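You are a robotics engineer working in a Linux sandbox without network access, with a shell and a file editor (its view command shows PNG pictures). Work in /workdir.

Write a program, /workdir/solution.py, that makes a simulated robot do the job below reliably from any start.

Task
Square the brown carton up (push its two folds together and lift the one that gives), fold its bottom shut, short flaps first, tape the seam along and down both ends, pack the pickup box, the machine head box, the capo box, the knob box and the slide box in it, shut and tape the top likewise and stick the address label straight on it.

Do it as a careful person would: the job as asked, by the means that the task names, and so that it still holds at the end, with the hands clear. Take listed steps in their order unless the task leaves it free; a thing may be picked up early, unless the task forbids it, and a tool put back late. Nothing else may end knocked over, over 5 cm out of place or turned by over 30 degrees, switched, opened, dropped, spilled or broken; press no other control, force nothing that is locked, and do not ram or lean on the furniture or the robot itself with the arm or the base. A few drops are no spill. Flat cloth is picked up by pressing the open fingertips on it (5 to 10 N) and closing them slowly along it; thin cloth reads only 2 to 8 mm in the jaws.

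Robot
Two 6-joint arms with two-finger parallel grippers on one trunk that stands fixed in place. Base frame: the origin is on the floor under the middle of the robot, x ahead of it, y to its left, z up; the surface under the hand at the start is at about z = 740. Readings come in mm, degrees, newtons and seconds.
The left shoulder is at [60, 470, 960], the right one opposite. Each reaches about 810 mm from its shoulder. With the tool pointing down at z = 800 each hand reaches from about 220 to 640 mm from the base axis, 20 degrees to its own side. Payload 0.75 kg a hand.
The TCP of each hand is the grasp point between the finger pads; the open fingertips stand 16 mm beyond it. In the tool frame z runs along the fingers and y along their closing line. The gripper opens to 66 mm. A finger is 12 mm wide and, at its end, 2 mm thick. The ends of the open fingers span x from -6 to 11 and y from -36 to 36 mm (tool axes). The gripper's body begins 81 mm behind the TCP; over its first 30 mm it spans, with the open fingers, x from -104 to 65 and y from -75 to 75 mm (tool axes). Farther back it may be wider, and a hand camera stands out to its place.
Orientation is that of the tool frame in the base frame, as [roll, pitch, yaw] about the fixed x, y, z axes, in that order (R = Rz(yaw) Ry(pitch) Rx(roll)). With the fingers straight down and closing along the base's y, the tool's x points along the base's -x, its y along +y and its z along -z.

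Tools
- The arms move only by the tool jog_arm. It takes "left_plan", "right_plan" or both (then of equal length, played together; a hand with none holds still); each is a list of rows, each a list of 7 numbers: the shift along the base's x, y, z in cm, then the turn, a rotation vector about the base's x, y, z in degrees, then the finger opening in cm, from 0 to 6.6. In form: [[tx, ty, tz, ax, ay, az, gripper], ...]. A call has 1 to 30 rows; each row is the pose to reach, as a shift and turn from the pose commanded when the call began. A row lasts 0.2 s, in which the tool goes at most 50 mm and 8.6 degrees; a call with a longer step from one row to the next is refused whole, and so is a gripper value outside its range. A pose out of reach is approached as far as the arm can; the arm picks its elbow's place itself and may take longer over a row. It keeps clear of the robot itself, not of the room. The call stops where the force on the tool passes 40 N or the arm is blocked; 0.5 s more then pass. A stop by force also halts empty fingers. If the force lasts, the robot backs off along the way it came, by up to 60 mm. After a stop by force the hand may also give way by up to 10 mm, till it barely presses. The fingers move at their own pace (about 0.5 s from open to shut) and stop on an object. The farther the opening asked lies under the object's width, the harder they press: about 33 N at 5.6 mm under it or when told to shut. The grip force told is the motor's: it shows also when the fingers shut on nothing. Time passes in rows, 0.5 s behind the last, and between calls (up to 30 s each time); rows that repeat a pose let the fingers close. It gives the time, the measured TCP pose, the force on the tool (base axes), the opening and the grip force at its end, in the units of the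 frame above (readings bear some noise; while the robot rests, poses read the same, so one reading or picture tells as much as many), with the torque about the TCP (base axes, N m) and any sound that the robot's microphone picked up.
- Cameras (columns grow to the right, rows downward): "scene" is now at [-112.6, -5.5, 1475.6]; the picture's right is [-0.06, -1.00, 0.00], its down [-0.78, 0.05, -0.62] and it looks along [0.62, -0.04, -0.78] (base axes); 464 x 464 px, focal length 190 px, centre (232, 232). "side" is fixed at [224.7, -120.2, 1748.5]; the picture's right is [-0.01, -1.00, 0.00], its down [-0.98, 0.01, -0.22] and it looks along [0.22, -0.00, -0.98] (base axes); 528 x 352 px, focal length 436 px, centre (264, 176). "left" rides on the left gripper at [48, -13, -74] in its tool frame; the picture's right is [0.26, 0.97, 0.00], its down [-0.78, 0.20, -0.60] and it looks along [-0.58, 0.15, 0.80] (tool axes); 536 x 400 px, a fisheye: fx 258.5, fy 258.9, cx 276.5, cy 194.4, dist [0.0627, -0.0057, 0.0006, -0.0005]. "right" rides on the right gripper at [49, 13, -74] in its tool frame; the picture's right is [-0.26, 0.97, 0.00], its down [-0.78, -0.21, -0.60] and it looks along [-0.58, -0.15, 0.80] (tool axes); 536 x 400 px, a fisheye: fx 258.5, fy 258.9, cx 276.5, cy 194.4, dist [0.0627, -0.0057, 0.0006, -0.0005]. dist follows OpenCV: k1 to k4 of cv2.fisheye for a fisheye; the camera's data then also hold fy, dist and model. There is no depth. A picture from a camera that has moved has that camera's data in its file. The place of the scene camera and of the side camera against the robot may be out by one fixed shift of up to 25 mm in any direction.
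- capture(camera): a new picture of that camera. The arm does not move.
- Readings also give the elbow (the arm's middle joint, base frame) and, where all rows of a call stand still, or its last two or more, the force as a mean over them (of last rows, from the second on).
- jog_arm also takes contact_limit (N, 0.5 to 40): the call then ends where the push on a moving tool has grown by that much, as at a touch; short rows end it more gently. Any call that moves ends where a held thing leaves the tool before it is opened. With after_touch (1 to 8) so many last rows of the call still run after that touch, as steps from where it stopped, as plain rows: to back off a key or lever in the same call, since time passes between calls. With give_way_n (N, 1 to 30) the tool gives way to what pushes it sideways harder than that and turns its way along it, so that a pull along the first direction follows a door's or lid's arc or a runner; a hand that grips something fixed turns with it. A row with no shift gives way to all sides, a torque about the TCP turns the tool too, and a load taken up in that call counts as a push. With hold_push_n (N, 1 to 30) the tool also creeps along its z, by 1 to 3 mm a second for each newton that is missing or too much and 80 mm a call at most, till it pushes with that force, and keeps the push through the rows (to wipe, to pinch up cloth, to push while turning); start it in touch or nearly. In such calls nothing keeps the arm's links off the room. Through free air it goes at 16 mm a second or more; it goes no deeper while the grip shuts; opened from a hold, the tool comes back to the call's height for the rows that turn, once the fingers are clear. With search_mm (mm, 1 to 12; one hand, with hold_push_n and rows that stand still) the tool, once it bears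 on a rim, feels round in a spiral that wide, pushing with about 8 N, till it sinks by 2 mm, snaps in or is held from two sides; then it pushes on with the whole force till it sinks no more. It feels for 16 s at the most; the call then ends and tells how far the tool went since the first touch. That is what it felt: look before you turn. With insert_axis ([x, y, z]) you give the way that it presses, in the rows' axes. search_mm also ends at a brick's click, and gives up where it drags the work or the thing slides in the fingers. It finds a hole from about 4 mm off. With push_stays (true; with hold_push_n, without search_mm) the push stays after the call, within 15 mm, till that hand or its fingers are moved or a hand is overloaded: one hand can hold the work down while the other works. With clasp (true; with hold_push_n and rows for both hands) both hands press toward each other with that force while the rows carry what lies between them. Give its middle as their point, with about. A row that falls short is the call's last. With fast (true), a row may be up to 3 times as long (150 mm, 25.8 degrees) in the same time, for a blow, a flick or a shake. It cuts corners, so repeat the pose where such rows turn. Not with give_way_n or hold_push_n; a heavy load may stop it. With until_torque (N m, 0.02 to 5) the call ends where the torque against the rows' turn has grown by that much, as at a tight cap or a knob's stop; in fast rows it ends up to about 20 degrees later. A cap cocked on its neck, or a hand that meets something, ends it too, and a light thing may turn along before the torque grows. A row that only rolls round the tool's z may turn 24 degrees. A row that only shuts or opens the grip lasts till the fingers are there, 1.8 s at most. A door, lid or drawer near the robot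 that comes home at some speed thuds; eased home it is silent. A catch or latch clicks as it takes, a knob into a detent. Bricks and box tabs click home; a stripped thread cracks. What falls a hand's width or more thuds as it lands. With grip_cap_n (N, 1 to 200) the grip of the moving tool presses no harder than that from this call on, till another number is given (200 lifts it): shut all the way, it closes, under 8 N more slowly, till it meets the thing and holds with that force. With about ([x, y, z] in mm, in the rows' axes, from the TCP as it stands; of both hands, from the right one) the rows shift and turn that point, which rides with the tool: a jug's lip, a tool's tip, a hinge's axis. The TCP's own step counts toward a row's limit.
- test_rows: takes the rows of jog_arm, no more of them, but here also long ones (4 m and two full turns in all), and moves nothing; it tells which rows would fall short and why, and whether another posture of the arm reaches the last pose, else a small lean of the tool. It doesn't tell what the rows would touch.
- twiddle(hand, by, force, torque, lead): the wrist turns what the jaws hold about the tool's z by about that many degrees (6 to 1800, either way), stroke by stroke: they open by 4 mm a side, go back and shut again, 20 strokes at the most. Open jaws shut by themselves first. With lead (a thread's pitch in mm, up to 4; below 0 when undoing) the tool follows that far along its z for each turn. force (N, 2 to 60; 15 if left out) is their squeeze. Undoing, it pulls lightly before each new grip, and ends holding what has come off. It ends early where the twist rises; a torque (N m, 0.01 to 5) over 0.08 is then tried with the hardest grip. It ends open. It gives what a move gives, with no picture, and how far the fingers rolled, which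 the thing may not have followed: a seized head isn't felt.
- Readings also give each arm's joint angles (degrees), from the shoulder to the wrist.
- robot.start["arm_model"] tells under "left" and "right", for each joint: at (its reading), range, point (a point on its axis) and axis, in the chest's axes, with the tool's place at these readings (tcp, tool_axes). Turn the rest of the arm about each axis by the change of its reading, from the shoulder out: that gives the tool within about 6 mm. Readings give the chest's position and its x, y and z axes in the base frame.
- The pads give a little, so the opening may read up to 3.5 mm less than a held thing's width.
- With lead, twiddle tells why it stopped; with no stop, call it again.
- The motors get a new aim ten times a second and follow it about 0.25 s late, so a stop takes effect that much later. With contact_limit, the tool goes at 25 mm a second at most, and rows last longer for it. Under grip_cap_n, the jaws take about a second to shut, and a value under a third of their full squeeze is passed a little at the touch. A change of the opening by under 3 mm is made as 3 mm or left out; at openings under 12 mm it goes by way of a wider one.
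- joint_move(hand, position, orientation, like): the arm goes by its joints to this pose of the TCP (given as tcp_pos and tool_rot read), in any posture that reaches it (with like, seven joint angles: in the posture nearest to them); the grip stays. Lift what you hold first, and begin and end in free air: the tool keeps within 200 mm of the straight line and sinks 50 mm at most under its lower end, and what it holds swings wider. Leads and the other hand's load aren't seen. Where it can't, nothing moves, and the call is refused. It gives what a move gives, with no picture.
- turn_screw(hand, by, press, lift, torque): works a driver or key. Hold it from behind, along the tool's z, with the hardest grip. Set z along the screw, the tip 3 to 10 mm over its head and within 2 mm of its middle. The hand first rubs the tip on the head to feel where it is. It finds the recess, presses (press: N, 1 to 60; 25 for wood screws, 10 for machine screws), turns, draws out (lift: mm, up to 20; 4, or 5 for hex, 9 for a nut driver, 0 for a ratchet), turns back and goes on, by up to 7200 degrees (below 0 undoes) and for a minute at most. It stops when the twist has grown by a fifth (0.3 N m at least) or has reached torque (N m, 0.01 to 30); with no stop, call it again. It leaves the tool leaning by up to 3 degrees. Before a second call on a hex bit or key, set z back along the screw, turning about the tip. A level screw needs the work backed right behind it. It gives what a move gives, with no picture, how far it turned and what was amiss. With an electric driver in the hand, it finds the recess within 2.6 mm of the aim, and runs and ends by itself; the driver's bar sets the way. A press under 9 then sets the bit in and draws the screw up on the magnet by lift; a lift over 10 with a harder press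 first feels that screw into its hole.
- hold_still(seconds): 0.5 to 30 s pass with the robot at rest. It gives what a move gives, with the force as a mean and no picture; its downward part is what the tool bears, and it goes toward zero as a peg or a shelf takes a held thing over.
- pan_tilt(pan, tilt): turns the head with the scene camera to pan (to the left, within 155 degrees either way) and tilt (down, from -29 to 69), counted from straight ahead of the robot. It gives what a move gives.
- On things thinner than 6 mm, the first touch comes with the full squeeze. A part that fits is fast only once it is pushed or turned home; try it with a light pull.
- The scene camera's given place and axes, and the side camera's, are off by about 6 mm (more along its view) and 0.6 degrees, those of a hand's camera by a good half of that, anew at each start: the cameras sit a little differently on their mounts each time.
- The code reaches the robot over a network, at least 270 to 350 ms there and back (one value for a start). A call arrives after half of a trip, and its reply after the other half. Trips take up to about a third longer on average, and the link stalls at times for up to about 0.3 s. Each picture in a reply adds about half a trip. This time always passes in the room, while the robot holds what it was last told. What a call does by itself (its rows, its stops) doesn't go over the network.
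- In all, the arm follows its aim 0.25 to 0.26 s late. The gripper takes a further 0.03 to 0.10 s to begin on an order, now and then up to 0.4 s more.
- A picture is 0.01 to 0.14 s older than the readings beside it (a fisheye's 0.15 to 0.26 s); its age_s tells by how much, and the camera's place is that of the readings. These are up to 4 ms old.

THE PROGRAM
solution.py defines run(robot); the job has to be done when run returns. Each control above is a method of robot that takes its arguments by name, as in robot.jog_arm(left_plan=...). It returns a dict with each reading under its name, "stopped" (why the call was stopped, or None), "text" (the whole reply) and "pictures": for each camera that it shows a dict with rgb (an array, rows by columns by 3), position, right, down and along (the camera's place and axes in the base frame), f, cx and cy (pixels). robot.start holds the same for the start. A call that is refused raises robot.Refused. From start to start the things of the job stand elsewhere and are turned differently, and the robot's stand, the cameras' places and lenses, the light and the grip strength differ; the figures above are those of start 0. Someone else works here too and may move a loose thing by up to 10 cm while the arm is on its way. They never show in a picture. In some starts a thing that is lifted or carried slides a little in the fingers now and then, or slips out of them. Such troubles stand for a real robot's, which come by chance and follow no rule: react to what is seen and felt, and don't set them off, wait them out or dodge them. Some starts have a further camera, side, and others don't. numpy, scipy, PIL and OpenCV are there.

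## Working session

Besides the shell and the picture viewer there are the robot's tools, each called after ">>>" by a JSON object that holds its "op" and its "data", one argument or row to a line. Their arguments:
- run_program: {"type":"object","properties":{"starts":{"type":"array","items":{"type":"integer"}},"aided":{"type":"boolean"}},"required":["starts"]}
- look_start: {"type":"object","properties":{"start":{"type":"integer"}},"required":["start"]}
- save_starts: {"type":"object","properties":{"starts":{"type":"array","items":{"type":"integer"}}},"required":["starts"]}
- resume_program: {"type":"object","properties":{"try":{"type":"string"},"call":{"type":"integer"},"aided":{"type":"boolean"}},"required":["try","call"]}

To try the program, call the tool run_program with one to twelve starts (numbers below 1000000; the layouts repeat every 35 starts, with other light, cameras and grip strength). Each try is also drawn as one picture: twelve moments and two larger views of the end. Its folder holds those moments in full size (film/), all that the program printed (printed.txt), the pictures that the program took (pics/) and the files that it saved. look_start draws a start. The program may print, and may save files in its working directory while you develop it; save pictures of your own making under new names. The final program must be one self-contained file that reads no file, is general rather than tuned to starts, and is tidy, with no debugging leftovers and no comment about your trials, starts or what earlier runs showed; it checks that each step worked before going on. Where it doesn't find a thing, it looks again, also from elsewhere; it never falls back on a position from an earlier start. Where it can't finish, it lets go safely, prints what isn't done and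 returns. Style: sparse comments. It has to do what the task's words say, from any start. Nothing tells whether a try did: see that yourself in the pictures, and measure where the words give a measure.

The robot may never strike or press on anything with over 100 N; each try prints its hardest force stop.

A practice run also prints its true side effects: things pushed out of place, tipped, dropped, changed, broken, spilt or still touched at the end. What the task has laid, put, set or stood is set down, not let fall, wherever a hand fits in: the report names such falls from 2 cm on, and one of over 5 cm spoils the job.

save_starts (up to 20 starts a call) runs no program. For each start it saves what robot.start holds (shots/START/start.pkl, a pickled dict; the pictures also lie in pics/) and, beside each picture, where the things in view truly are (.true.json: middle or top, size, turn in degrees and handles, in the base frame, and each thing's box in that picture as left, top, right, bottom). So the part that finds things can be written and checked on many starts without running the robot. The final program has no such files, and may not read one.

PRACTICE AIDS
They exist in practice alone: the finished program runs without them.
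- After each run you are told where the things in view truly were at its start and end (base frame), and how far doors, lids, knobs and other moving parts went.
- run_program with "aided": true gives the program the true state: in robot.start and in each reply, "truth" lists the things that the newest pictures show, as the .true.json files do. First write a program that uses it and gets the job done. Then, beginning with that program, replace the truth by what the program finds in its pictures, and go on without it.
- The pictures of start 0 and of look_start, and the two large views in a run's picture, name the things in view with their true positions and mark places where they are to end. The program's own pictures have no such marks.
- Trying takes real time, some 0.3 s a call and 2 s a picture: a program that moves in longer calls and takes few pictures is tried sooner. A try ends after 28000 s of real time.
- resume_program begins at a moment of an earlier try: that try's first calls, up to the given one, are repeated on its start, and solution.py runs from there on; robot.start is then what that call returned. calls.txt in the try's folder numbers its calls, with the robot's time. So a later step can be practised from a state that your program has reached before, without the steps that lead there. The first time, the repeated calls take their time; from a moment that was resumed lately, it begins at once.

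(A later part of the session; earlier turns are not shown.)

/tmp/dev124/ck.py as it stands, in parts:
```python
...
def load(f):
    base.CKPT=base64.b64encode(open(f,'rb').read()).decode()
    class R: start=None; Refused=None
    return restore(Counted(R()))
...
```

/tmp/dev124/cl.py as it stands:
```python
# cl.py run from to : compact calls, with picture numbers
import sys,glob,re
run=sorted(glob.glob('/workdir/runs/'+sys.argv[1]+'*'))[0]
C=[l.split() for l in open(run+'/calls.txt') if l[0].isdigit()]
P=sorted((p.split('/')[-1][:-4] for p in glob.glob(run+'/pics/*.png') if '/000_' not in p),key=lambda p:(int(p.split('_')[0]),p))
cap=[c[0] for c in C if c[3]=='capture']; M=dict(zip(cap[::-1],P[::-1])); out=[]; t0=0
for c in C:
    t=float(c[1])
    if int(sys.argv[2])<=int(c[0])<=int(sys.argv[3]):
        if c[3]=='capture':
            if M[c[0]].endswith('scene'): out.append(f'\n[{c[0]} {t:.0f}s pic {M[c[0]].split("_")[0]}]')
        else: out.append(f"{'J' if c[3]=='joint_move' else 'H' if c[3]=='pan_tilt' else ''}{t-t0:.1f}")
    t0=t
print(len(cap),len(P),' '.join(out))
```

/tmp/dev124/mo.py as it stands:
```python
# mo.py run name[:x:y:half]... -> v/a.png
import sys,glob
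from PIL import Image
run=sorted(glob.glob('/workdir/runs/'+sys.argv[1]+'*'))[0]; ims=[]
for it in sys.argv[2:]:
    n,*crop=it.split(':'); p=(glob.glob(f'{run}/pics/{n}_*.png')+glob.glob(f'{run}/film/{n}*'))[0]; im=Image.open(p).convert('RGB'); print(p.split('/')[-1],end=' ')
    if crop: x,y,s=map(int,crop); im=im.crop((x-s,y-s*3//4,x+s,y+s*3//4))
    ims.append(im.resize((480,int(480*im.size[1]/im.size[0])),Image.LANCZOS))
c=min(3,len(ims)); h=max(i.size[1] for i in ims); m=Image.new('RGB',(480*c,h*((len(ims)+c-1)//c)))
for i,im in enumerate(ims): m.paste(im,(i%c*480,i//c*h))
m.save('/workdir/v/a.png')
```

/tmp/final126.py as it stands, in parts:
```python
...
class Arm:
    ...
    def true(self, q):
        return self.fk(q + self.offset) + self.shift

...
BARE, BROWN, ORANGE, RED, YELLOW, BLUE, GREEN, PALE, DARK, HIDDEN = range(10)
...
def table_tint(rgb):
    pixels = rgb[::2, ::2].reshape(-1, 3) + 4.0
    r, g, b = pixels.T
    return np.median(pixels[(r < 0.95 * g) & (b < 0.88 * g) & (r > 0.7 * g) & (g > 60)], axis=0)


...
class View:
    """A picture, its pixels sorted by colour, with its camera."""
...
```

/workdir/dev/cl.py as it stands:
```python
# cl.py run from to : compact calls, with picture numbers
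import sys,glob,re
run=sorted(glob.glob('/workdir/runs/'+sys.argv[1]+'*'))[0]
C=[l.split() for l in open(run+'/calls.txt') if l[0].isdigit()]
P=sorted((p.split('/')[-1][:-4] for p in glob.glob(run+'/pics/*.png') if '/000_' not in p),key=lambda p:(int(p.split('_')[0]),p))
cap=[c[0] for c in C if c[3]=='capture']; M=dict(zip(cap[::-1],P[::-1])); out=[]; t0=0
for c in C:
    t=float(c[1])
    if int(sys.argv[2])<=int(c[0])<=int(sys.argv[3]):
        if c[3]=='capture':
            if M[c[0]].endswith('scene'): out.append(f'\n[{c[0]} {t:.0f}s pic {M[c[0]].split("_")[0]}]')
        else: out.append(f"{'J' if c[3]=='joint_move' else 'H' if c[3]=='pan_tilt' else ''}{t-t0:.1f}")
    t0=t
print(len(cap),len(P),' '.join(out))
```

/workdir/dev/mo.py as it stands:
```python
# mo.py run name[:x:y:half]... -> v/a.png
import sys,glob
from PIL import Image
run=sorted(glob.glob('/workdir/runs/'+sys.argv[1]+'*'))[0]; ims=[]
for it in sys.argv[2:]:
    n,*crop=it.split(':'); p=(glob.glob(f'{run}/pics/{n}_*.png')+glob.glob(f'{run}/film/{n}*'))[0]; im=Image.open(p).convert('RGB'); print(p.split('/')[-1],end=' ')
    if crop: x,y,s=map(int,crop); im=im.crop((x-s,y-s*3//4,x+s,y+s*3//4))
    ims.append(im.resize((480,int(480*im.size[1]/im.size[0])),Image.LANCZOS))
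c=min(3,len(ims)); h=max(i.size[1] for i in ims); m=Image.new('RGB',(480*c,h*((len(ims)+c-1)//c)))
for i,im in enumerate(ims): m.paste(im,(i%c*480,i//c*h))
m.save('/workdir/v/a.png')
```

```bash
cd /workdir && sed -n 1,112p dev/eyes.py | sed -n 27,112p; sed -n 144,340p dev/eyes.py; sed -n 419,496p dev/eyes.py
```

```text
def box_looks(name, size, behind=(BARE,)):
    return [(cuboid(size), votes([BOX_KINDS[name]], behind))]


def both_fingers(points, opening):
    return np.array([(points + EY * opening / 2) * V(1, side, 1) for side in (1, -1)])


def cells(points):
    return (points[..., 1::-1] - GRID[0, 0, 1::-1]) / 5


def charted(chart, points):
    return sample(chart.astype(np.uint8), cells(points)) > 0


def patch(points):
    """The convex part of the map that some points span."""
    return cv2.fillPoly(np.zeros(GRID.shape[:2], np.uint8), [cv2.convexHull(np.round(cells(points)).astype(np.int32))], 1) > 0


def tally(views, vote, z):
    """A map of the table: the mean vote of the views on each point at a height."""
    total, count = 0.0, 0.5
    for view in views:
        kind = sample(view.kind + 1, view.project(GRID + EZ * z))
        total = total + np.r_[0, vote][kind]
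        count = count + ((kind > 0) & (kind != HIDDEN + 1))
    return total / count


def empty(views, points):
    """Which points some view looks through to the bare table."""
    bare = lambda view: cv2.erode((view.kind == BARE).astype(np.uint8), np.ones((3, 3)))
    return sum(sample(bare(view), view.project(points)) for view in views) > len(views) // 12


def peaks(chart, size, among):
    """The places on a map that stand out as blobs of a size, the clearest first."""
    chart = ndimage.gaussian_filter(chart, size / 25) - ndimage.gaussian_filter(np.maximum(chart, 0), size / 7)
    tops = among & (chart == ndimage.maximum_filter(chart, int(size / 8)))
    return GRID[tops][np.argsort(-chart[tops])]


class Match:
    """Where a thing was found, and how much of its outline the pictures bear out and belie."""

    def __init__(self, thing, met, missed):
        self.thing, self.met, self.missed = thing, met, missed
        self.score, self.share = met - missed, met / (met + missed + 1)


def best(matches):
    return max(matches, key=lambda match: match.score, default=Match(None, 0, 0))


def locate(parts, guesses, views, reaches=(16, 9, 5, 3, 3)):
    """The best match of a thing that rests on something, from some first guesses."""
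    def match(guess, reaches):
        x, met, missed = fit(lambda x: posed(slid(guess, x), parts), V(25, 25, 15), views, reaches)
        return Match(slid(guess, x), met, missed)
    if len(guesses) > 1:
        cover = lambda guess: sum(view.cover(*part) for view in views for part in posed(guess, parts))
        guesses = sorted(guesses, key=cover, reverse=True)[:max(2, len(guesses) // 3)]
        guesses = [best(match(guess, reaches[:-1]) for guess in guesses).thing]
    return match(guesses[0], reaches)


def in_hand(parts, tool, hold, views, spread):
    """How a held thing has settled between the fingers: the tool in its frame."""
    moved = lambda x: hold @ Pose(x[:3], turn(x[3:])).inv()
    x, met, missed = fit(lambda x: posed(tool @ moved(x).inv(), parts), spread, views, (16, 12, 9, 5, 3, 3))
    return Match(moved(x), met, missed)


def printed(box, size, views, plain=False):
    """Whether a box's top shows white print on black, as no shadow does, or else plain black, if that will do."""
    top = box @ (np.array([list(product(np.linspace(-0.4, 0.4, 20), np.linspace(-0.4, 0.4, 10), [0.5]))]) * size)
    shares = (np.bincount(sample(view.kind + 1, view.project(top))[0], minlength=11)[1:] / 200 for view in views)
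    return any((share[PALE] > 0.08 or plain and share[DARK] > 0.6) and share[DARK:].sum() > 0.3 and share[PALE:].sum() > 0.85
               for share in shares)


def varied(carton, x):
class Eyes:
    def __init__(self, rig):
        self.rig, self.room, self.arms = rig, rig.room, {arm.name: arm for arm in rig.arms}
        pictures = rig.robot.start["pictures"]
        self.tints = {name: table_tint(picture["rgb"]) for name, picture in pictures.items()}
        self.fixed = [name for name in CAMERAS[:2] if name in pictures]
        self.lens = {name: arm.raw.inv() @ V(*pictures[name]["position"]) for name, arm in self.arms.items()}
        self.mounts, self.errors = {name: Pose() for name in CAMERAS}, np.zeros(len(ERRORS))
        self.nominal = dict(self.mounts)
        self.boxes, self.sizes, self.ways = {}, dict(BOXES), {}
        self.carton = self.last_seen = self.label = self.gun = self.top = self.free = None
        self.aside = np.zeros(3)

    # -- cameras

    def see(self, *names):
        views = []
        for name in names or (*self.fixed, *self.arms):
            view = View(name, self.rig.robot.capture(camera=name)["pictures"][name], self.tints[name])
            fingers, arm = (), self.arms.get(name)
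            if arm:
                view.q, view.opening, view.tool = arm.q_now, arm.width, arm.raw
                fingers = arm.now @ both_fingers(FINGER, arm.width)
            self.seat(view)
            view.hide(np.vstack([other.balls(other.q_now)[:11 if other is arm else None] for other in self.rig.arms]), fingers)
            if self.top is not None:
                self.hide_floor(view)
            views.append(view)
        return views

    def hide_floor(self, view):
        ground = view.ground()
        view.kind[(view.kind == BROWN) & (ground[..., 0] < 420) & ~charted(self.top, ground)] = HIDDEN

    def seat(self, view):
        view.pose = view.given @ self.mounts[view.name]
        if view.name in self.arms:
            arm = self.arms[view.name]
            view.pose = arm.true(view.q) @ arm.fk(view.q).inv() @ view.pose

    def facing(self, arm, eye, target, roll):
        """The tool pose that puts a hand's camera at a point, with the target clear of the fingers."""
        sight = Pose(self.lens[arm.name], axes(V(-0.3, 0.08 * arm.side, 0.95), x=EX))
        return Pose(eye, axes(target - eye, x=-EZ) @ Rz(roll)) @ sight.inv()

    def aim(self, arm, target, eyes):
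        rolls = (0, 30, -30, 60, -60, 90, -90, 135, -135, 180)
        self.rig.begin(arm, [[[self.facing(arm, eye, target, roll)]] for eye in eyes for roll in rolls], 66)

    def stand_back(self, *arms):
        for arm in arms or self.rig.arms:
            eye = (V(340, 240, 1090) if arm.side > 0 else V(330, -560, 1130)) + self.aside
            if np.linalg.norm(arm.aim @ self.lens[arm.name] - eye) > 45 or arm.grip < 66:
                self.aim(arm, WORK.p + EZ * 90, [eye, eye + V(-30, 30 * arm.side, 20)])

    def lost(self, name):
        """The next look will be from elsewhere."""
        self.aside = Rz(self.rig.dice.uniform(0, 360)) @ V(70, 0, 0)
        return Mishap(f"the {name} isn't to be seen")

    # -- the survey

    def survey(self):
        """Find the things, the errors of the arms and cameras, and the free room."""
        self.room.update(low=(Pose((500, 0, 760)), (600, 2000, 200)), tall=(Pose((850, 0, 870)), (440, 2000, 280)),
                         side=(Pose((300, -830, 1000)), (2000, 200, 1000)))
        self.stand_back()
        for _ in range(3):
            views = self.see()
            self.find_table(views[:len(self.fixed)])
            flat = best(self.search(FLAT, TABLE, 260, views[:len(self.fixed)], range(-120, 60, 30), reaches=(36, 20, 12, 8, 5, 3))).thing
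            for arm in self.rig.arms:
                far = V(470, 170, TABLE) if arm.side > 0 else V(520, -560, TABLE)
                near, between, last = (flat.p + (far - flat.p) * share for share in (0.1, 0.5, 0.9))
                views += self.tour(arm, [near, between if arm.side > 0 else (flat.p + V(450, 100, TABLE)) / 2, last])
                self.stand_back(arm)
            if self.take_stock(views, flat):
                del self.room["low"], self.room["tall"], self.room["side"]
                return
        raise Trouble("not all things of the job are to be seen")

    def tour(self, arm, targets):
        """Pictures from a hand in many postures."""
        low, high = (V(200, -40, 990), V(500, 380, 1130)) if arm.side > 0 else (V(200, -620, 990), V(520, -60, 1130))
        other, dice, views = self.rig.other(arm), self.rig.dice, []
        for _ in range(400):
            eye, target = dice.uniform(low, high), targets[len(views) % len(targets)]
            if len(views) < 9 and np.linalg.norm(eye - target) < 480:
                pose = self.facing(arm, eye, target, 100 * len(views) + dice.uniform(-40, 40))
                cost, _, path = self.rig.choose(arm, [[[pose]]], (), other.balls(other.q))
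                if cost < 8:
                    self.rig.travel(arm, path[0], 66)
                    views += self.see(arm.name)
        return views

    def find_table(self, views):
        bare = ndimage.binary_opening(tally(views, votes([BARE], ()), TABLE) > 0.3, iterations=2)
        patches = ndimage.label(bare)[0]
        large = bare & (np.bincount(patches.ravel())[patches] > 300)
        if not large.any():
            raise Trouble("the table isn't to be seen")
        self.top = patch(GRID[large])
        self.room.brink = cKDTree(GRID[~self.top][:, :2])
        # The table's right end stands against a wall.
        self.room["wall"] = (Pose((300, min(GRID[large][:, 1].min(), -720) - 110, 1000)), (2000, 200, 1000))

    def search(self, parts, z, size, views, yaws, anchor=np.zeros(3), among=True, count=1, reaches=(16, 9, 5, 3, 3)):
        """Matches of a thing all over the table. Its first part has a blob of some size at the anchor."""
        spots = peaks(tally(views, parts[0][1], z + anchor[2]), size, self.top & among)[:count]
        return [locate(parts, [place(*spot[:2], z, yaw) @ Pose(-anchor * V(1, 1, 0)) for yaw in yaws], views, reaches) for spot in spots]

    def find_mount(self, views):
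        """Where a hand's camera sits against its fingertips."""
        views = [copy(view) for view in views]

        def model(x):
            for view in views:
                view.pose = view.tool.inv() @ view.given @ Pose(x[:3], turn(x[3:]))
            return [(both_fingers(FINGERTIP, views[0].opening), FINGER_VOTES)]
        x = fit(model, V(5, 5, 5, .15, .15, .15), views, (9, 5, 3, 2, 1))[0]
        return Pose(x[:3], turn(x[3:]))

    def calibrate(self, views, things, reaches):
        """Fit the errors of the cameras and arms together with the places of some things, each a (pose, parts)."""
        def model(x):
            for name, k in zip(CAMERAS, range(0, 24, 6)):
                self.mounts[name] = self.nominal[name] @ Pose(x[k:k + 3], turn(x[k + 3:k + 6]))
            for arm, k in zip(self.rig.arms, (24, 33)):
                arm.offset, arm.shift = x[k:k + 6], x[k + 6:k + 9]
            for view in views:
                self.seat(view)
            return sum((posed(slid(pose, x[42 + 3 * k:]), parts) for k, (pose, parts) in enumerate(things)), [])
        x, met, missed = fit(model, np.r_[ERRORS, [20, 20, 5] * len(things)], views, reaches,
                             np.r_[self.errors, [0, 0, 0] * len(things)])
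        self.errors = x[:42]
        return Match([slid(thing[0], x[42 + 3 * k:]) for k, thing in enumerate(things)], met, missed)

    def take_stock(self, views, flat):
        for name in self.arms:
            self.nominal[name] = self.find_mount([view for view in views if view.name == name][::2])
        for attempt in range(6):
            self.errors = ERRORS * self.rig.dice.normal(size=len(ERRORS)) * min(attempt, 0.8)
            match = self.calibrate(views, [(flat, FLAT)], (70, 50, 35, 20, 12, 8, 4))
            if match.share > 0.87:
                break
        else:
            return False
        flat, = match.thing
        self.find_table(views)
        self.carton = self.last_seen = Carton(flat @ Pose((-WIDE, 0, 0)), skew=2)
        self.expect()
        found = [self.search_gun(views), self.search_label(views)]
        if min(match.share for match in found) < 0.5:
            return False
        self.put_gun(found[0].thing)
        self.put_label(found[1].thing)
        found += [self.search_box(name, BOXES[name], views) for name in BOXES]
        if min(match.share for match in found) < 0.5:
            return False
        looks = [FLAT, GUN, STICKER] + [box_looks(name, size) for name, size in BOXES.items()]
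        whole = self.calibrate(views, list(zip([flat] + [match.thing for match in found], looks)), (10, 5, 3, 3))
        flat, gun, label, *boxes = whole.thing
        self.expect(frame=flat @ Pose((-WIDE, 0, 0)))
        self.put_gun(gun)
        self.put_label(label)
        for name, box in zip(BOXES, boxes):
            self.put_box(name, box)
        log('stock', round(whole.share, 2), [(round(m.met), round(m.missed)) for m in found])
        if whole.share > 0.75:
            self.map_clutter(views)
        return whole.share > 0.75

    def map_clutter(self, views):
        """All that isn't seen to be empty, and is none of the job's things, is to be kept off."""
        top = ndimage.binary_erosion(self.top, iterations=3)
        self.free = top & (empty(views, GRID + EZ * TABLE) | self.under(("carton", "gun", "feeder", *BOXES), 24))
        solid, points = ndimage.binary_opening(top & ~self.free)[::2, ::2], [np.zeros((1, 3))]
        for height in range(5, 280, 10):
            level = GRID[::2, ::2] + EZ * (TABLE + height)
            solid = solid & ~empty(views, level)
            points.append(level[ndimage.binary_opening(solid, np.ones((2, 2)))])
        self.room.clutter = cKDTree(np.vstack(points))
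        self.free |= ~top & np.roll(self.free, -5, axis=0)

    def under(self, names, margin):
        """The part of the map that some of the room's blocks stand on."""
        return np.any([np.all(np.abs(pose.inv() @ GRID)[..., :2] < np.divide(size, 2)[:2] + margin, axis=2)
                       for name, (pose, size) in self.room.items() if name.startswith(names)], axis=0)

    def besides(self, *names):
        region = ndimage.binary_erosion(self.top, iterations=3) if self.free is None else ndimage.binary_dilation(self.free, iterations=4)
        return region & ~self.under(names, 5)

    # -- the gun and the label

    def put_gun(self, gun):
        self.gun = gun
    def put_box(self, name, box):
        self.boxes[name] = place(*box.p[:2], TABLE + self.sizes[name][2] / 2, box.yaw)
        self.room[name] = (self.boxes[name], self.sizes[name])

    def search_box(self, name, size, views, among=True):
        dark = BOX_KINDS[name] == DARK
        among = among & self.besides("feeder", "gun", *(other for other in self.boxes if dark and other != name))
        matches = self.search(box_looks(name, size), TABLE + size[2] / 2, BOXES[name][0], views, range(0, 180, 30),
                              EZ * size[2] / 4, among, 20 if dark else 3)
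        return best(match for match in matches if not dark or printed(match.thing, size, views, match.share > 0.9))

    def find_box(self, name, views, reach=0, least=4):
        """Whether a box is where it was, or else within some reach of that place on any of its sides."""
        size, last = self.sizes[name], self.boxes[name]
        match = locate(box_looks(name, size), [last], views)
        if BOX_KINDS[name] == DARK and printed(match.thing, size, views):
            # Its outline doesn't show against other dark things.
            match = Match(match.thing, match.met, match.missed / 4)
        doubtful = match.missed > 0.4 * match.met + 3
        among = (np.linalg.norm((GRID - last.p)[..., :2], axis=2) < reach) & (GRID[..., 0] < 800)
        for order in ([0, 1, 2], [0, 2, 1], [1, 2, 0]) if doubtful and reach else ():
            other = self.search_box(name, BOXES[name][order], views, among)
            if other.share > 0.6 and other.score > max(least, 1.15 * match.score):
                match, size = other, BOXES[name][order]
        check(name, match, size)
        if doubtful and not reach:
            return False
        if match.share > 0.55 and match.met > 4:
            self.sizes[name] = size
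            self.put_box(name, match.thing)
        return match.share > 0.55 or match.missed < 3

    def look_at_boxes(self, views=None):
        views = views or self.see()
        for name in [name for name in reversed(BOXES) if name in self.boxes and not self.find_box(name, views)]:
            views = self.hunt(self.boxes[name].p, self.rig.arms)
            if not any(self.find_box(name, views, reach) for reach in (160, np.inf)):
                raise self.lost(name)

    def hunt(self, target, arms):
        """Pictures of the place where a thing was, also from near by."""
        views = []
        self.stand_back()
        for arm in arms:
            eyes = [target + unit(arm.shoulder - target) * V(far, far, 0) + self.aside + EZ * 330 for far in (100, 180, 260, 340, 20)]
            with suppress(Mishap):
                self.aim(arm, target, eyes)
                views += self.see(arm.name)
            self.stand_back(arm)
        return views + self.see()

    def look_at_box(self, name, arm):
        return self.boxes[name] if self.find_box(name, self.see(*self.fixed, arm.name), 160, 18) else None

    def box_in_hand(self, name, arm, hold):
        """A box is taken to have turned in the fingers only where that fits clearly better."""
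        looks, views = box_looks(name, self.sizes[name], (BARE, BROWN)), self.see(*self.fixed, arm.name)
        level, turned = (in_hand(looks, arm.now, hold, views, V(8, 1, rise, 1.5, pitch, 1.5)) for rise, pitch in ((3, 1.5), (8, 8)))
        match = turned if turned.share > level.share + 0.03 else level
        if match.share < 0.8:
            swung = (hold @ Pose(R=Ry(pitch)) for pitch in (-80, -55, -30, 30, 55, 80))
            match = best([match, *(in_hand(looks, arm.now, guess, views, V(10, 1, 10, 1.5, 15, 1.5)) for guess in swung)])
        check(name, Match(arm.now @ match.thing.inv(), match.met, match.missed), hold.gap(match.thing))
        return match.thing if match.share > (0.7 if max(hold.gap(match.thing)) < 6 else 0.86) and match.met > 12 else hold

    def box_in_carton(self, name):
        """Whether a box that has slipped out over the carton lies in it."""
        rim = self.carton.frame
        if np.any(np.abs(rim.inv() @ self.boxes[name].p)[:2] > INNER + 30):
            return False
        views, inside = self.hunt(rim.p, self.rig.arms[1:])[:1], patch(rim @ cuboid((*2 * INNER, 0))[0])
        shown = [ndimage.uniform_filter(tally(views, votes([BOX_KINDS[name]], ()), TABLE + z), 5)[inside].max() for z in (30, 70)]
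        log('in carton', name, shown)
        return max(shown) > 0.3

    # -- the carton

    def expect(self, **state):
```

```bash
cd /workdir && sed -n 134,172p dev/job.py; sed -n 872,914p dev/job.py; ls runs/126_start222/pics/*.png | xargs -n1 basename | sed 's/.png//' | tr '\n' ' '; echo; python3 dev/cl.py 126_start222 300 480 | cut -c1-400 | tail -40
```

```text
    def reachable(self, arm, tool, name, limit=28, ignore=(), height=85):
        return bool(arm.postures(tool)) and self.rig.rate(arm, [tool + EZ * height, tool], ("table", name, *ignore))[0] < limit

    def pickable(self, name, arm, box=None, limit=28, packing=False):
        """The holds by which an arm can take a box, those with room for the fingers first."""
        box, size = box or self.eyes.boxes[name], self.eyes.sizes[name]
        gaps = self.room.gauge(("table", name))
        rooms = [(gaps(finger_balls(box @ hold, min(66, size[1] + 24))).min(), hold) for hold in box_holds(size, packing)]
        for room, hold in sorted(rooms, key=lambda pair: (pair[0] < 3, pair[0] < 7)):
            tool = box @ hold
            barred = any(np.linalg.norm(tool @ ALONG_FINGERS - points, axis=1).max() < 7 for points in self.barred)
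            if room > -4 and not barred and self.reachable(arm, tool, name, limit):
                yield hold

    def pick(self, name, arm, hold):
        """Grip a box. False where it lies otherwise than was thought."""
        size, box, rig = self.eyes.sizes[name], self.eyes.boxes[name], self.rig
        rig.begin(arm, [[[box @ hold + EZ * 85, box @ hold]]], min(66, size[1] + 24), ("table", name))
        for height, slack in ((32, 25), (0, 7)):
            rig.settle(arm)
            # A hold stays barred if the hand doesn't get there.
            self.barred.append(box @ hold @ ALONG_FINGERS)
            seen = self.eyes.look_at_box(name, arm) or (box if height else None)
            if seen is None or max(seen.gap(box)) > slack or np.any(self.eyes.sizes[name] != size):
                self.draw_back()
                return False
            box = seen
            rig.move({arm: box @ hold + EZ * height}, step=16 if height else 8)
            self.barred.pop()
        if DRY: globals()["HELD"] = size[1]
        if not size[1] - 7 < rig.fingers(arm, 0) < size[1] + 6:
            rig.fingers(arm, 66)
            raise Mishap(f"the {name} isn't gripped")
        note(self, 'gripped ' + name, arm)
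        del self.room[name]
        self.bear_box(size, arm, hold)
        return True

    def bear_box(self, size, arm, hold):
    def pack(self):
        self.claims.clear()
        for name in BOXES:
            self.retry(lambda _: self.eyes.box_in_carton(name) or self.pack_box(name), 12, f"the {name} isn't packed")
            self.stacks[self.stack_for(name)] += self.eyes.sizes[name][2]
            del self.eyes.boxes[name], self.room[name]

    def stack_for(self, name):
        """At which end of the carton a box goes: the usual one, unless boxes on their sides would stand over the rim."""
        waiting = list(self.eyes.boxes)
        heights, ends = V(*(self.eyes.sizes[box][2] for box in waiting)), np.array(list(product((0, 1), repeat=len(waiting))))
        tops = np.maximum(self.stacks[0] + (1 - ends) @ heights, self.stacks[1] + ends @ heights)
        unusual = (ends != [box in RIGHT_STACK for box in waiting]).mean(1)
        return ends[(np.maximum(tops, 87) + unusual).argmin(), waiting.index(name)]

    def pack_box(self, name):
        eyes, arm = self.eyes, self.right
        eyes.look_at_boxes()
        size, side = eyes.sizes[name], self.stack_for(name)

        def goal(watcher=None):
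            if watcher:
                eyes.look_at_carton()
            return self.carton.frame @ place((2 * side - 1) * (40 + overhang(size)), 0,
                                             6 - HIGH + self.stacks[side] + size[2] / 2, end + 180 * (1 - side))

        for hold in self.pickable(name, arm, packing=True):
            end = 0 if hold.p[0] < 0 else 180
            if self.reachable(arm, goal() @ hold, name, ignore=("carton",), height=180):
                self.eyes.stand_back(self.left)
                return self.carry(name, arm, hold, goal, ("carton",))
        # The left hand brings it, or else a box that is in the way, to where the right hand can take it.
        centre = V(295, 5)
        others = sorted(set(eyes.boxes) - {name}, key=lambda other: np.linalg.norm(eyes.boxes[other].p[:2] - centre))
        hand_over = lambda limit: self.relocate(
            name, centre, suits=lambda spot: spot.p[1] < 90 and any(self.pickable(name, arm, spot, limit, True)))
        if not (hand_over(12) or any(self.relocate(other, V(380, 300)) for other in others
                                     if np.linalg.norm(eyes.boxes[other].p[:2] - centre) < 140)
                or hand_over(24) or not any(self.pickable(name, self.left)) and self.rake(name)):
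            raise Trouble(f"the {name} is out of reach")

    # -- the label

000_left 000_right 000_scene 000_side 004_scene 005_side 006_left 007_right 009_left 013_left 015_left 018_left 021_left 023_left 029_left 033_left 036_left 040_right 043_right 046_right 048_right 051_right 054_right 058_right 063_right 067_right 073_scene 074_side 075_left 076_right 077_scene 078_side 079_left 080_right 086_scene 087_side 088_left 090_scene 091_side 092_left 094_scene 095_side 096_left 097_right 104_scene 105_side 106_left 108_scene 109_side 110_left 115_scene 116_side 117_left 123_scene 124_side 125_left 126_right 131_scene 132_side 133_left 138_scene 139_side 140_left 145_scene 146_side 147_left 152_scene 153_side 154_left 155_right 157_scene 158_side 159_left 170_scene 171_side 172_left 173_right 175_scene 176_side 177_left 179_scene 180_side 181_left 191_scene 192_side 193_left 201_scene 202_side 203_left 204_right 207_scene 208_side 209_left 210_right 226_scene 227_side 228_left 229_right 230_scene 231_side 232_left 233_right 239_scene 240_side 241_left 242_right 249_scene 250_side 251_left 252_right 263_scene 264_side 265_left 266_right 271_scene 272_side 273_left 274_right 287_scene 288_side 289_left 290_right 304_scene 305_side 306_left 307_right 308_scene 309_side 310_left 311_right 324_scene 325_side 326_left 327_right 328_scene 329_side 330_left 331_right 340_scene 341_side 342_left 343_right 348_scene 349_side 350_left 351_right 359_scene 360_side 361_left 362_right 363_scene 364_side 365_right 369_scene 370_side 371_right 373_scene 374_side 375_right 382_scene 383_side 384_left 385_right 387_scene 388_side 389_left 390_right 396_scene 397_side 398_left 399_right 414_scene 415_side 416_left 417_right 441_scene 442_side 443_left 444_right 457_scene 458_side 459_left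 460_right 461_scene 462_side 463_left 464_right 479_scene 480_side 481_left 482_right 483_scene 484_side 485_left 486_right 496_scene 497_side 498_left 499_right 500_scene 501_side 502_left 503_right 514_scene 515_side 516_left 517_right 518_scene 519_side 520_left 521_right 523_scene 524_side 525_left 530_scene 531_side 532_left 539_scene 540_side 541_left 542_right 547_left 550_right 552_scene 553_side 554_left 555_right 560_scene 561_side 562_left 567_scene 568_side 569_left 571_scene 572_side 573_left 574_right 580_scene 581_side 582_left 584_scene 585_side 586_left 587_right 593_scene 594_side 595_left 597_scene 598_side 599_left 601_scene 602_side 603_left 604_right 606_scene 607_side 608_left 613_scene 614_side 615_left 617_scene 618_side 619_left 620_right 624_scene 625_side 626_left 630_scene 631_side 632_left 634_scene 635_side 636_left 637_right 639_scene 640_side 641_left 643_scene 644_side 645_left 647_scene 648_side 649_left 650_right 652_scene 653_side 654_left 659_scene 660_side 661_left 663_scene 664_side 665_left 666_right 668_scene 669_side 670_left 672_scene 673_side 674_left 675_right 680_scene 681_side 682_left 687_scene 688_side 689_left 692_scene 693_side 694_left 695_right 700_scene 701_side 702_left 703_scene 704_side 705_left 706_right 708_scene 709_side 710_left 714_scene 715_side 716_left 
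320 320 
[300 590s pic 328] 3.9 3.2 1.1 1.1 6.9 3.6 2.7 5.9 
[312 621s pic 340] 1.4 6.8 1.3 3.1 
[320 635s pic 348] 3.9 7.0 2.1 4.0 3.3 5.7 3.7 
[331 667s pic 359] 
[335 670s pic 363] 8.6 3.5 1.0 
[341 684s pic 369] 2.3 
[345 688s pic 373] 2.2 2.1 6.9 1.7 6.9 2.9 
[354 713s pic 382] 1.4 
[359 716s pic 387] 3.7 1.1 1.2 1.0 4.3 
[368 730s pic 396] 2.9 1.1 1.0 1.1 5.5 2.2 1.8 1.5 1.4 1.5 1.8 4.3 2.9 5.5 
[386 767s pic 414] 1.7 2.9 1.1 1.1 7.1 1.2 6.8 4.8 1.8 1.8 1.3 1.4 1.2 1.4 1.9 2.2 5.0 5.2 2.5 2.9 6.9 1.9 
[412 833s pic 441] 1.4 1.1 1.0 1.1 6.9 1.6 1.1 1.0 1.3 1.6 7.0 3.3 
[428 864s pic 457] 
[432 866s pic 461] 5.1 2.9 1.4 1.1 1.3 1.3 2.7 1.0 6.9 1.7 1.5 2.8 2.9 3.5 
[450 905s pic 479] 
[454 908s pic 483] 7.8 2.8 2.3 1.2 6.7 1.6 1.3 2.3 4.5 
[467 940s pic 496] 
[471 943s pic 500] 3.5 3.7 1.1 1.1 1.1 2.7
```

```bash
cd /workdir && python3 dev/mo.py 126_start222 005 502 525 532 554 562 569 582 595 608 626 682; sed -n 1,80p dev/rp.py; ls shots | tr '\n' ' '; nproc
```

```text
005_side.png 502_left.png 525_left.png 532_left.png 554_left.png 562_left.png 569_left.png 582_left.png 595_left.png 608_left.png 626_left.png 682_left.png # offline replay helpers
import sys,glob,pickle,json,runpy,base64,os,numpy as np,cv2
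from PIL import Image
os.chdir('/tmp/dry')
G=runpy.run_path('/tmp/dry/solution.py')['run'].__globals__; globals().update(G)
class Replay:
    Refused=Exception
    def __init__(s,name):
        s.run=sorted(glob.glob('/workdir/runs/'+name+'*'))[0]; f=open(s.run+'/looks.pkl','rb'); L=[]
        while True:
            try: L.append(pickle.load(f))
            except EOFError: break
        P=sorted(glob.glob(s.run+'/pics/*.png'),key=lambda p:(int(p.split('/')[-1].split('_')[0]),p)); P=[p for p in P if '/000_' not in p]
        s.L={l[0]:(*l[1:],p) for l,p in zip(L[::-1],P[::-1])}; s.start={}
    def job(s,ck):
        G['CKPT']=base64.b64encode(open(f'{s.run}/ck_{ck}.pkl','rb').read()); s.J=restore(s); return s.J
    def capture(s,camera):
        c,R,T,p=s.L[s.at]; d=json.load(open(p[:-3]+'json')); d['rgb']=np.array(Image.open(p).convert('RGB'))
        return {'pictures':{c:d}}
    def views(s,*ns):
        out=[]; s.T={}
        for n in ns:
            s.at=n; c,R,T,p=s.L[n]
            if R:
                for a in s.J.rig.arms: a.read(R); a.q=a.q_now
            s.T.update({t['name']:t for t in T or []}); out+=s.J.eyes.see(c)
        return out
    def batch(s,n):
        ns=[n]
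        while ns[0]-1 in s.L and s.L[ns[0]-1][0] not in [s.L[k][0] for k in ns]: ns.insert(0,ns[0]-1)
        return s.views(*ns)
PAL=np.array([(60,110,70),(150,110,60),(255,140,0),(220,0,0),(255,255,0),(0,80,255),(0,255,0),(235,235,235),(20,20,20),(120,0,140)],np.uint8)
def draw(views,shapes=(),at=None,half=110,kinds=True,size=400,both=False):
    rows=[]
    for mode in ((0,1) if both else (int(kinds),)):
      ims=[]
      for v in views:
        im=PAL[v.kind] if mode else np.clip(v.colour*np.array([90,110,85]),0,255).astype(np.uint8)
        c=v.project(at) if at is not None else np.array(im.shape[1::-1])/2; h=half*(v.zoom(at) if at is not None else 1); k=size/2/h
        M=np.array([[k,0,size/2-k*c[0]],[0,k,size/2-k*c[1]]]); im=cv2.warpAffine(im,M,(size,size),flags=cv2.INTER_NEAREST if mode else cv2.INTER_CUBIC)
        for faces,col in zip(shapes,[(0,255,255),(255,0,255),(255,255,255)]):
            p,al=edge_points(faces); px=(v.project(p-al/2)-c)*k+size/2; m=np.zeros((size,size),np.uint8)
            for poly in px.reshape(len(faces),-1,2): cv2.fillPoly(m,[np.round(poly).astype(np.int32)],1)
            cv2.drawContours(im,cv2.findContours(m,cv2.RETR_LIST,cv2.CHAIN_APPROX_NONE)[0],-1,col,1)
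        ims.append(im)
      rows.append(np.hstack(ims))
    Image.fromarray(np.vstack(rows)).save('/workdir/v/a.png')
0 1 10 11 12 13 14 15 16 17 18 19 2 20 21 22 23 24 25 26 27 28 29 3 30 31 32 33 34 4 5 6 7 8 9 2
```

View /workdir/v/a.png

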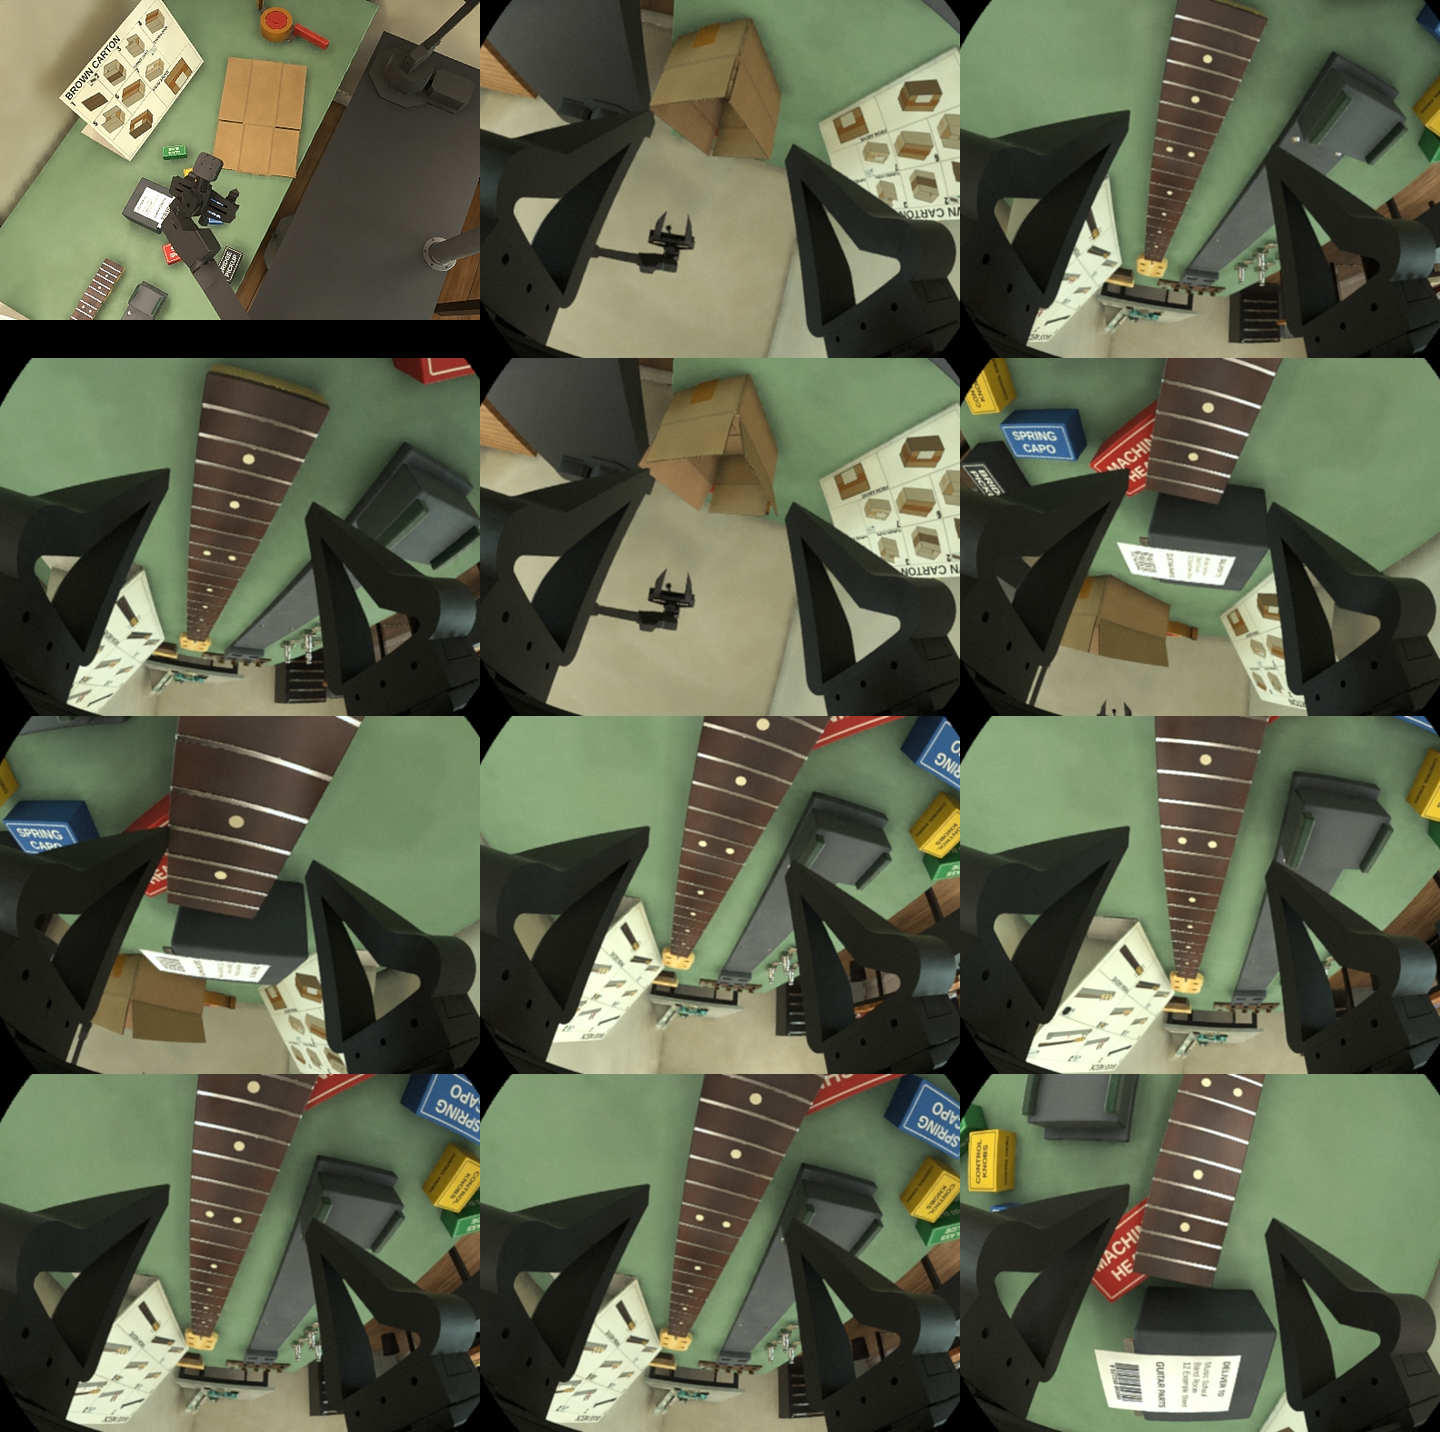

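```bash
cd /workdir && sed -n 1,52p dev/sight.py; grep -n "printed(" dev/*.py; python3 - <<'E'
import json
d=json.load(open('/workdir/shots/12/pics/000_scene.true.json'))
d=d if isinstance(d,list) else d.get('things',d)
for t in d:
    print({k:t[k] for k in t if k in('name','middle','top','size','turn','box')} if isinstance(t,dict) else t)
E
ls runs | grep -v "^12[46]_" | tail -40 | tr '\n' ' '; ls runs/*/looks.pkl | wc -l
```

```text
# ---------------------------------------------------------------- pictures

BARE, BROWN, ORANGE, RED, YELLOW, BLUE, GREEN, PALE, DARK, HIDDEN = range(10)
# Chroma against the table's green: red minus green, yellow minus blue.
HUES = np.array([(BARE, 0, 0), (BROWN, .115, .09), (BROWN, .15, .13), (BROWN, .17, .2), (ORANGE, .23, .3), (ORANGE, .28, .4),
                 (RED, .25, .12), (RED, .42, .23), (YELLOW, .1, .24), (YELLOW, .16, .4), (BLUE, -.03, -.2), (GREEN, -.11, .01),
                 (DARK, .085, .045), (PALE, .07, .02), (PALE, .055, -.06), (PALE, .04, -.1)], np.float32)
FINGER = np.array([(-9, -2, 19), (-9, 6, 19), (-30, 40, -45), (-40, -12, -80), (26, 44, -75), (26, -6, -75), (14, 4, 19)], float)


def votes(own, behind=(BARE,)):
    """For each kind of pixel: 1 where it shows a thing, -1 where it shows what can only lie behind it."""
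    table = np.zeros(10, np.float32)
    table[list(own)], table[list(behind)] = 1, -1
    return table


def table_tint(rgb):
    pixels = rgb[::2, ::2].reshape(-1, 3) + 4.0
    r, g, b = pixels.T
    return np.median(pixels[(r < 0.95 * g) & (b < 0.88 * g) & (r > 0.7 * g) & (g > 60)], axis=0)


def sample(image, pixels, how=cv2.INTER_NEAREST):
    spots = pixels.reshape(len(pixels), -1, 2).astype(np.float32)
    return cv2.remap(image, spots, None, how).reshape(pixels.shape[:-1] + image.shape[2:])


class View:
    """A picture, its pixels sorted by colour, with its camera."""

    def __init__(self, name, picture, tint):
        self.name = name
        u, _, vt = np.linalg.svd(np.stack([picture["right"], picture["down"], picture["along"]], 1))
        self.given = self.pose = Pose(picture["position"], u @ vt)
        self.f, self.c = V(picture["f"], picture.get("fy", picture["f"])), V(picture["cx"], picture["cy"]) - 0.5
        self.k = np.array(picture["dist"], float) if picture.get("model") == "fisheye" else None
        self.colour = ((picture["rgb"] + 4.0) / tint).astype(np.float32)
        r, g, b = cv2.split(cv2.GaussianBlur(self.colour, (0, 0), 0.7))
        light = r + g + b
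        hue = np.dstack([(r - g) / light, (r + g - 2 * b) / light / 1.732])
        nearest = np.argmin([((hue - known) ** 2).sum(2) for known in HUES[:, 1:]], axis=0)
        self.kind = HUES[nearest, 0].astype(np.uint8)
        self.kind[(self.kind == PALE) & (light < 3) | (light < 1.0)] = DARK
        # White print on green has the table's hue.
        self.kind[cv2.morphologyEx((self.kind == GREEN).astype(np.uint8), cv2.MORPH_CLOSE, np.ones((7, 7))) > 0] = GREEN
        self.dim = (self.kind == DARK) | (self.kind == BARE) & (light < 1.6)

    def bulge(self, t):
        t2 = t * t
dev/eyes.py:104:def printed(box, size, views, plain=False):
dev/eyes.py:428:        return best(match for match in matches if not dark or printed(match.thing, size, views, match.share > 0.9))
dev/eyes.py:434:        if BOX_KINDS[name] == DARK and printed(match.thing, size, views):
{'name': 'brown carton', 'size': [240.0, 101.0, 4.0]}
{'name': 'pickup box', 'size': [88.0, 52.0, 38.0], 'box': [161, 256, 190, 275]}
{'name': 'brown carton inside', 'top': [344.0, -132.0, 823.0], 'size': [228.0, 148.0]}
{'name': 'machine head box', 'size': [96.0, 52.0, 32.0], 'box': [168, 222, 193, 248]}
{'name': 'capo box', 'size': [78.0, 42.0, 26.0], 'box': [204, 238, 226, 255]}
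{'name': 'knob box', 'size': [56.0, 40.0, 28.0], 'box': [225, 218, 241, 233]}
{'name': 'slide box', 'size': [72.0, 32.0, 32.0], 'box': [239, 202, 254, 220]}
{'name': 'address label', 'size': [76.0, 114.0, 0.0], 'box': [189, 197, 213, 218]}
{'name': 'brown carton left bottom flap', 'box': [259, 263, 309, 293]}
{'name': 'brown carton front bottom flap', 'box': [259, 265, 330, 295]}
{'name': 'brown carton left wall', 'box': [251, 243, 300, 272]}
{'name': 'label feeder', 'size': [120.0, 118.0, 75.0], 'box': [186, 193, 219, 224]}
{'name': 'brown carton back bottom flap', 'box': [302, 253, 373, 284]}
{'name': 'brown carton back wall', 'box': [290, 232, 361, 265]}
{'name': 'brown carton left top flap', 'box': [247, 227, 290, 250]}
{'name': 'brown carton front top flap'}
118_start137 118_start138 118_start139 118_start140 118_start141 118_start142 118_start143 119_start145 119_start151 119_start154 119_start164 119_start166 119_start168 119_start169 119_start171 119_start173 119_start174 119_start175 119_start177 120_start178 120_start179 120_start180 120_start181 120_start182 120_start183 120_start184 120_start185 120_start186 120_start187 120_start188 120_start212 121_start185 122_start179 123_start179 125_start224 125_start243 125_start247 125_start282 125_start317 125_start352 175
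```

```bash
cd /workdir && cat > /tmp/hue.py <<'E'
import sys,json,glob,runpy,numpy as np,cv2
from PIL import Image
G=runpy.run_path('/tmp/final126.py')['run'].__globals__; globals().update(G)
def view(p,p0):
    d=json.load(open(p[:-3]+'json')); d['rgb']=np.array(Image.open(p).convert('RGB'))
    return View(p.split('_')[-1][:-4],d,table_tint(np.array(Image.open(p0).convert('RGB'))))
def red(v,m):
    c=v.colour[m]; k=v.kind[m]; d=c[k==DARK]
    if len(d)<15: return None
    r,g,b=np.median(d,axis=0); s=r+g+b
    return round(float((r-g)/s),3),round(float((r+g-2*b)/s/1.732),3),round(float(s),2),np.round(np.bincount(k,minlength=10)[[1,3,7,8]]/len(k),2)
out={}
for s in range(35):
    for cam in ('scene','side','left'):
        p=f'/workdir/shots/{s}/pics/000_{cam}.png'
        if not glob.glob(p): continue
        T=json.load(open(p[:-3]+'true.json')); T=T if isinstance(T,list) else T['things']
        t=[t for t in T if t['name']=='pickup box' and 'box' in t]
        if not t: continue
        l,tp,r,b=t[0]['box']; v=view(p,p); m=np.zeros(v.kind.shape,bool); w,h=(r-l)//4,(b-tp)//4
        m[max(0,tp+h):b-h,max(0,l+w):r-w]=1
        x=red(v,m)
        if x: out.setdefault(cam,[]).append(x[:3])
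for cam,a in out.items():
    a=np.array(a); print(cam,len(a)); print(' red',np.sort(a[:,0])); print(' light',np.percentile(a[:,2],[0,50,100]))
R='/workdir/runs/126_start222/pics/'
for n,cam,poly in (('005','side',[(116,286),(134,291),(102,350),(80,350)]),('525','left',[(245,10),(330,20),(275,150),(222,145)]),('532','left',[(235,30),(350,60),(290,190),(215,180)]),('682','left',[(230,20),(320,20),(280,220),(205,210)])):
    v=view(R+f'{n}_{cam}.png',R+f'000_{cam}.png'); m=cv2.fillPoly(np.zeros(v.kind.shape,np.uint8),[np.array(poly)],1)>0
    print('neck',n,red(v,m))
E
python3 /tmp/hue.py; python3 dev/mo.py 126_start222 004 006 009 013 015 018 021 023 029 033 036 005
```

```text
scene 35
 red [0.024 0.045 0.061 0.066 0.066 0.066 0.067 0.068 0.069 0.07  0.071 0.072
 0.072 0.073 0.074 0.076 0.076 0.079 0.08  0.08  0.082 0.083 0.084 0.085
 0.086 0.087 0.089 0.089 0.09  0.091 0.095 0.105 0.114 0.116 0.118]
 light [0.76 1.41 2.32]
side 34
 red [0.044 0.052 0.053 0.054 0.054 0.056 0.057 0.058 0.059 0.059 0.06  0.063
 0.065 0.065 0.065 0.065 0.065 0.066 0.066 0.067 0.069 0.069 0.07  0.07
 0.071 0.075 0.076 0.078 0.078 0.079 0.08  0.08  0.094 0.115]
 light [0.71  1.395 2.02 ]
left 34
 red [0.042 0.049 0.049 0.049 0.051 0.051 0.051 0.052 0.054 0.054 0.054 0.054
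 0.055 0.055 0.055 0.056 0.056 0.057 0.057 0.058 0.058 0.059 0.059 0.059
 0.06  0.061 0.061 0.061 0.062 0.062 0.063 0.066 0.073 0.075]
 light [0.08 1.66 2.19]
neck 005 (0.111, 0.01, 2.32, array([0.  , 0.  , 0.29, 0.71]))
neck 525 (0.118, 0.018, 1.61, array([0.21, 0.  , 0.06, 0.72]))
neck 532 (0.125, 0.029, 1.46, array([0.31, 0.  , 0.04, 0.64]))
neck 682 (0.118, 0.019, 2.04, array([0.14, 0.  , 0.15, 0.69]))
004_scene.png 006_left.png 009_left.png 013_left.png 015_left.png 018_left.png 021_left.png 023_left.png 029_left.png 033_left.png 036_left.png 005_side.png 
```

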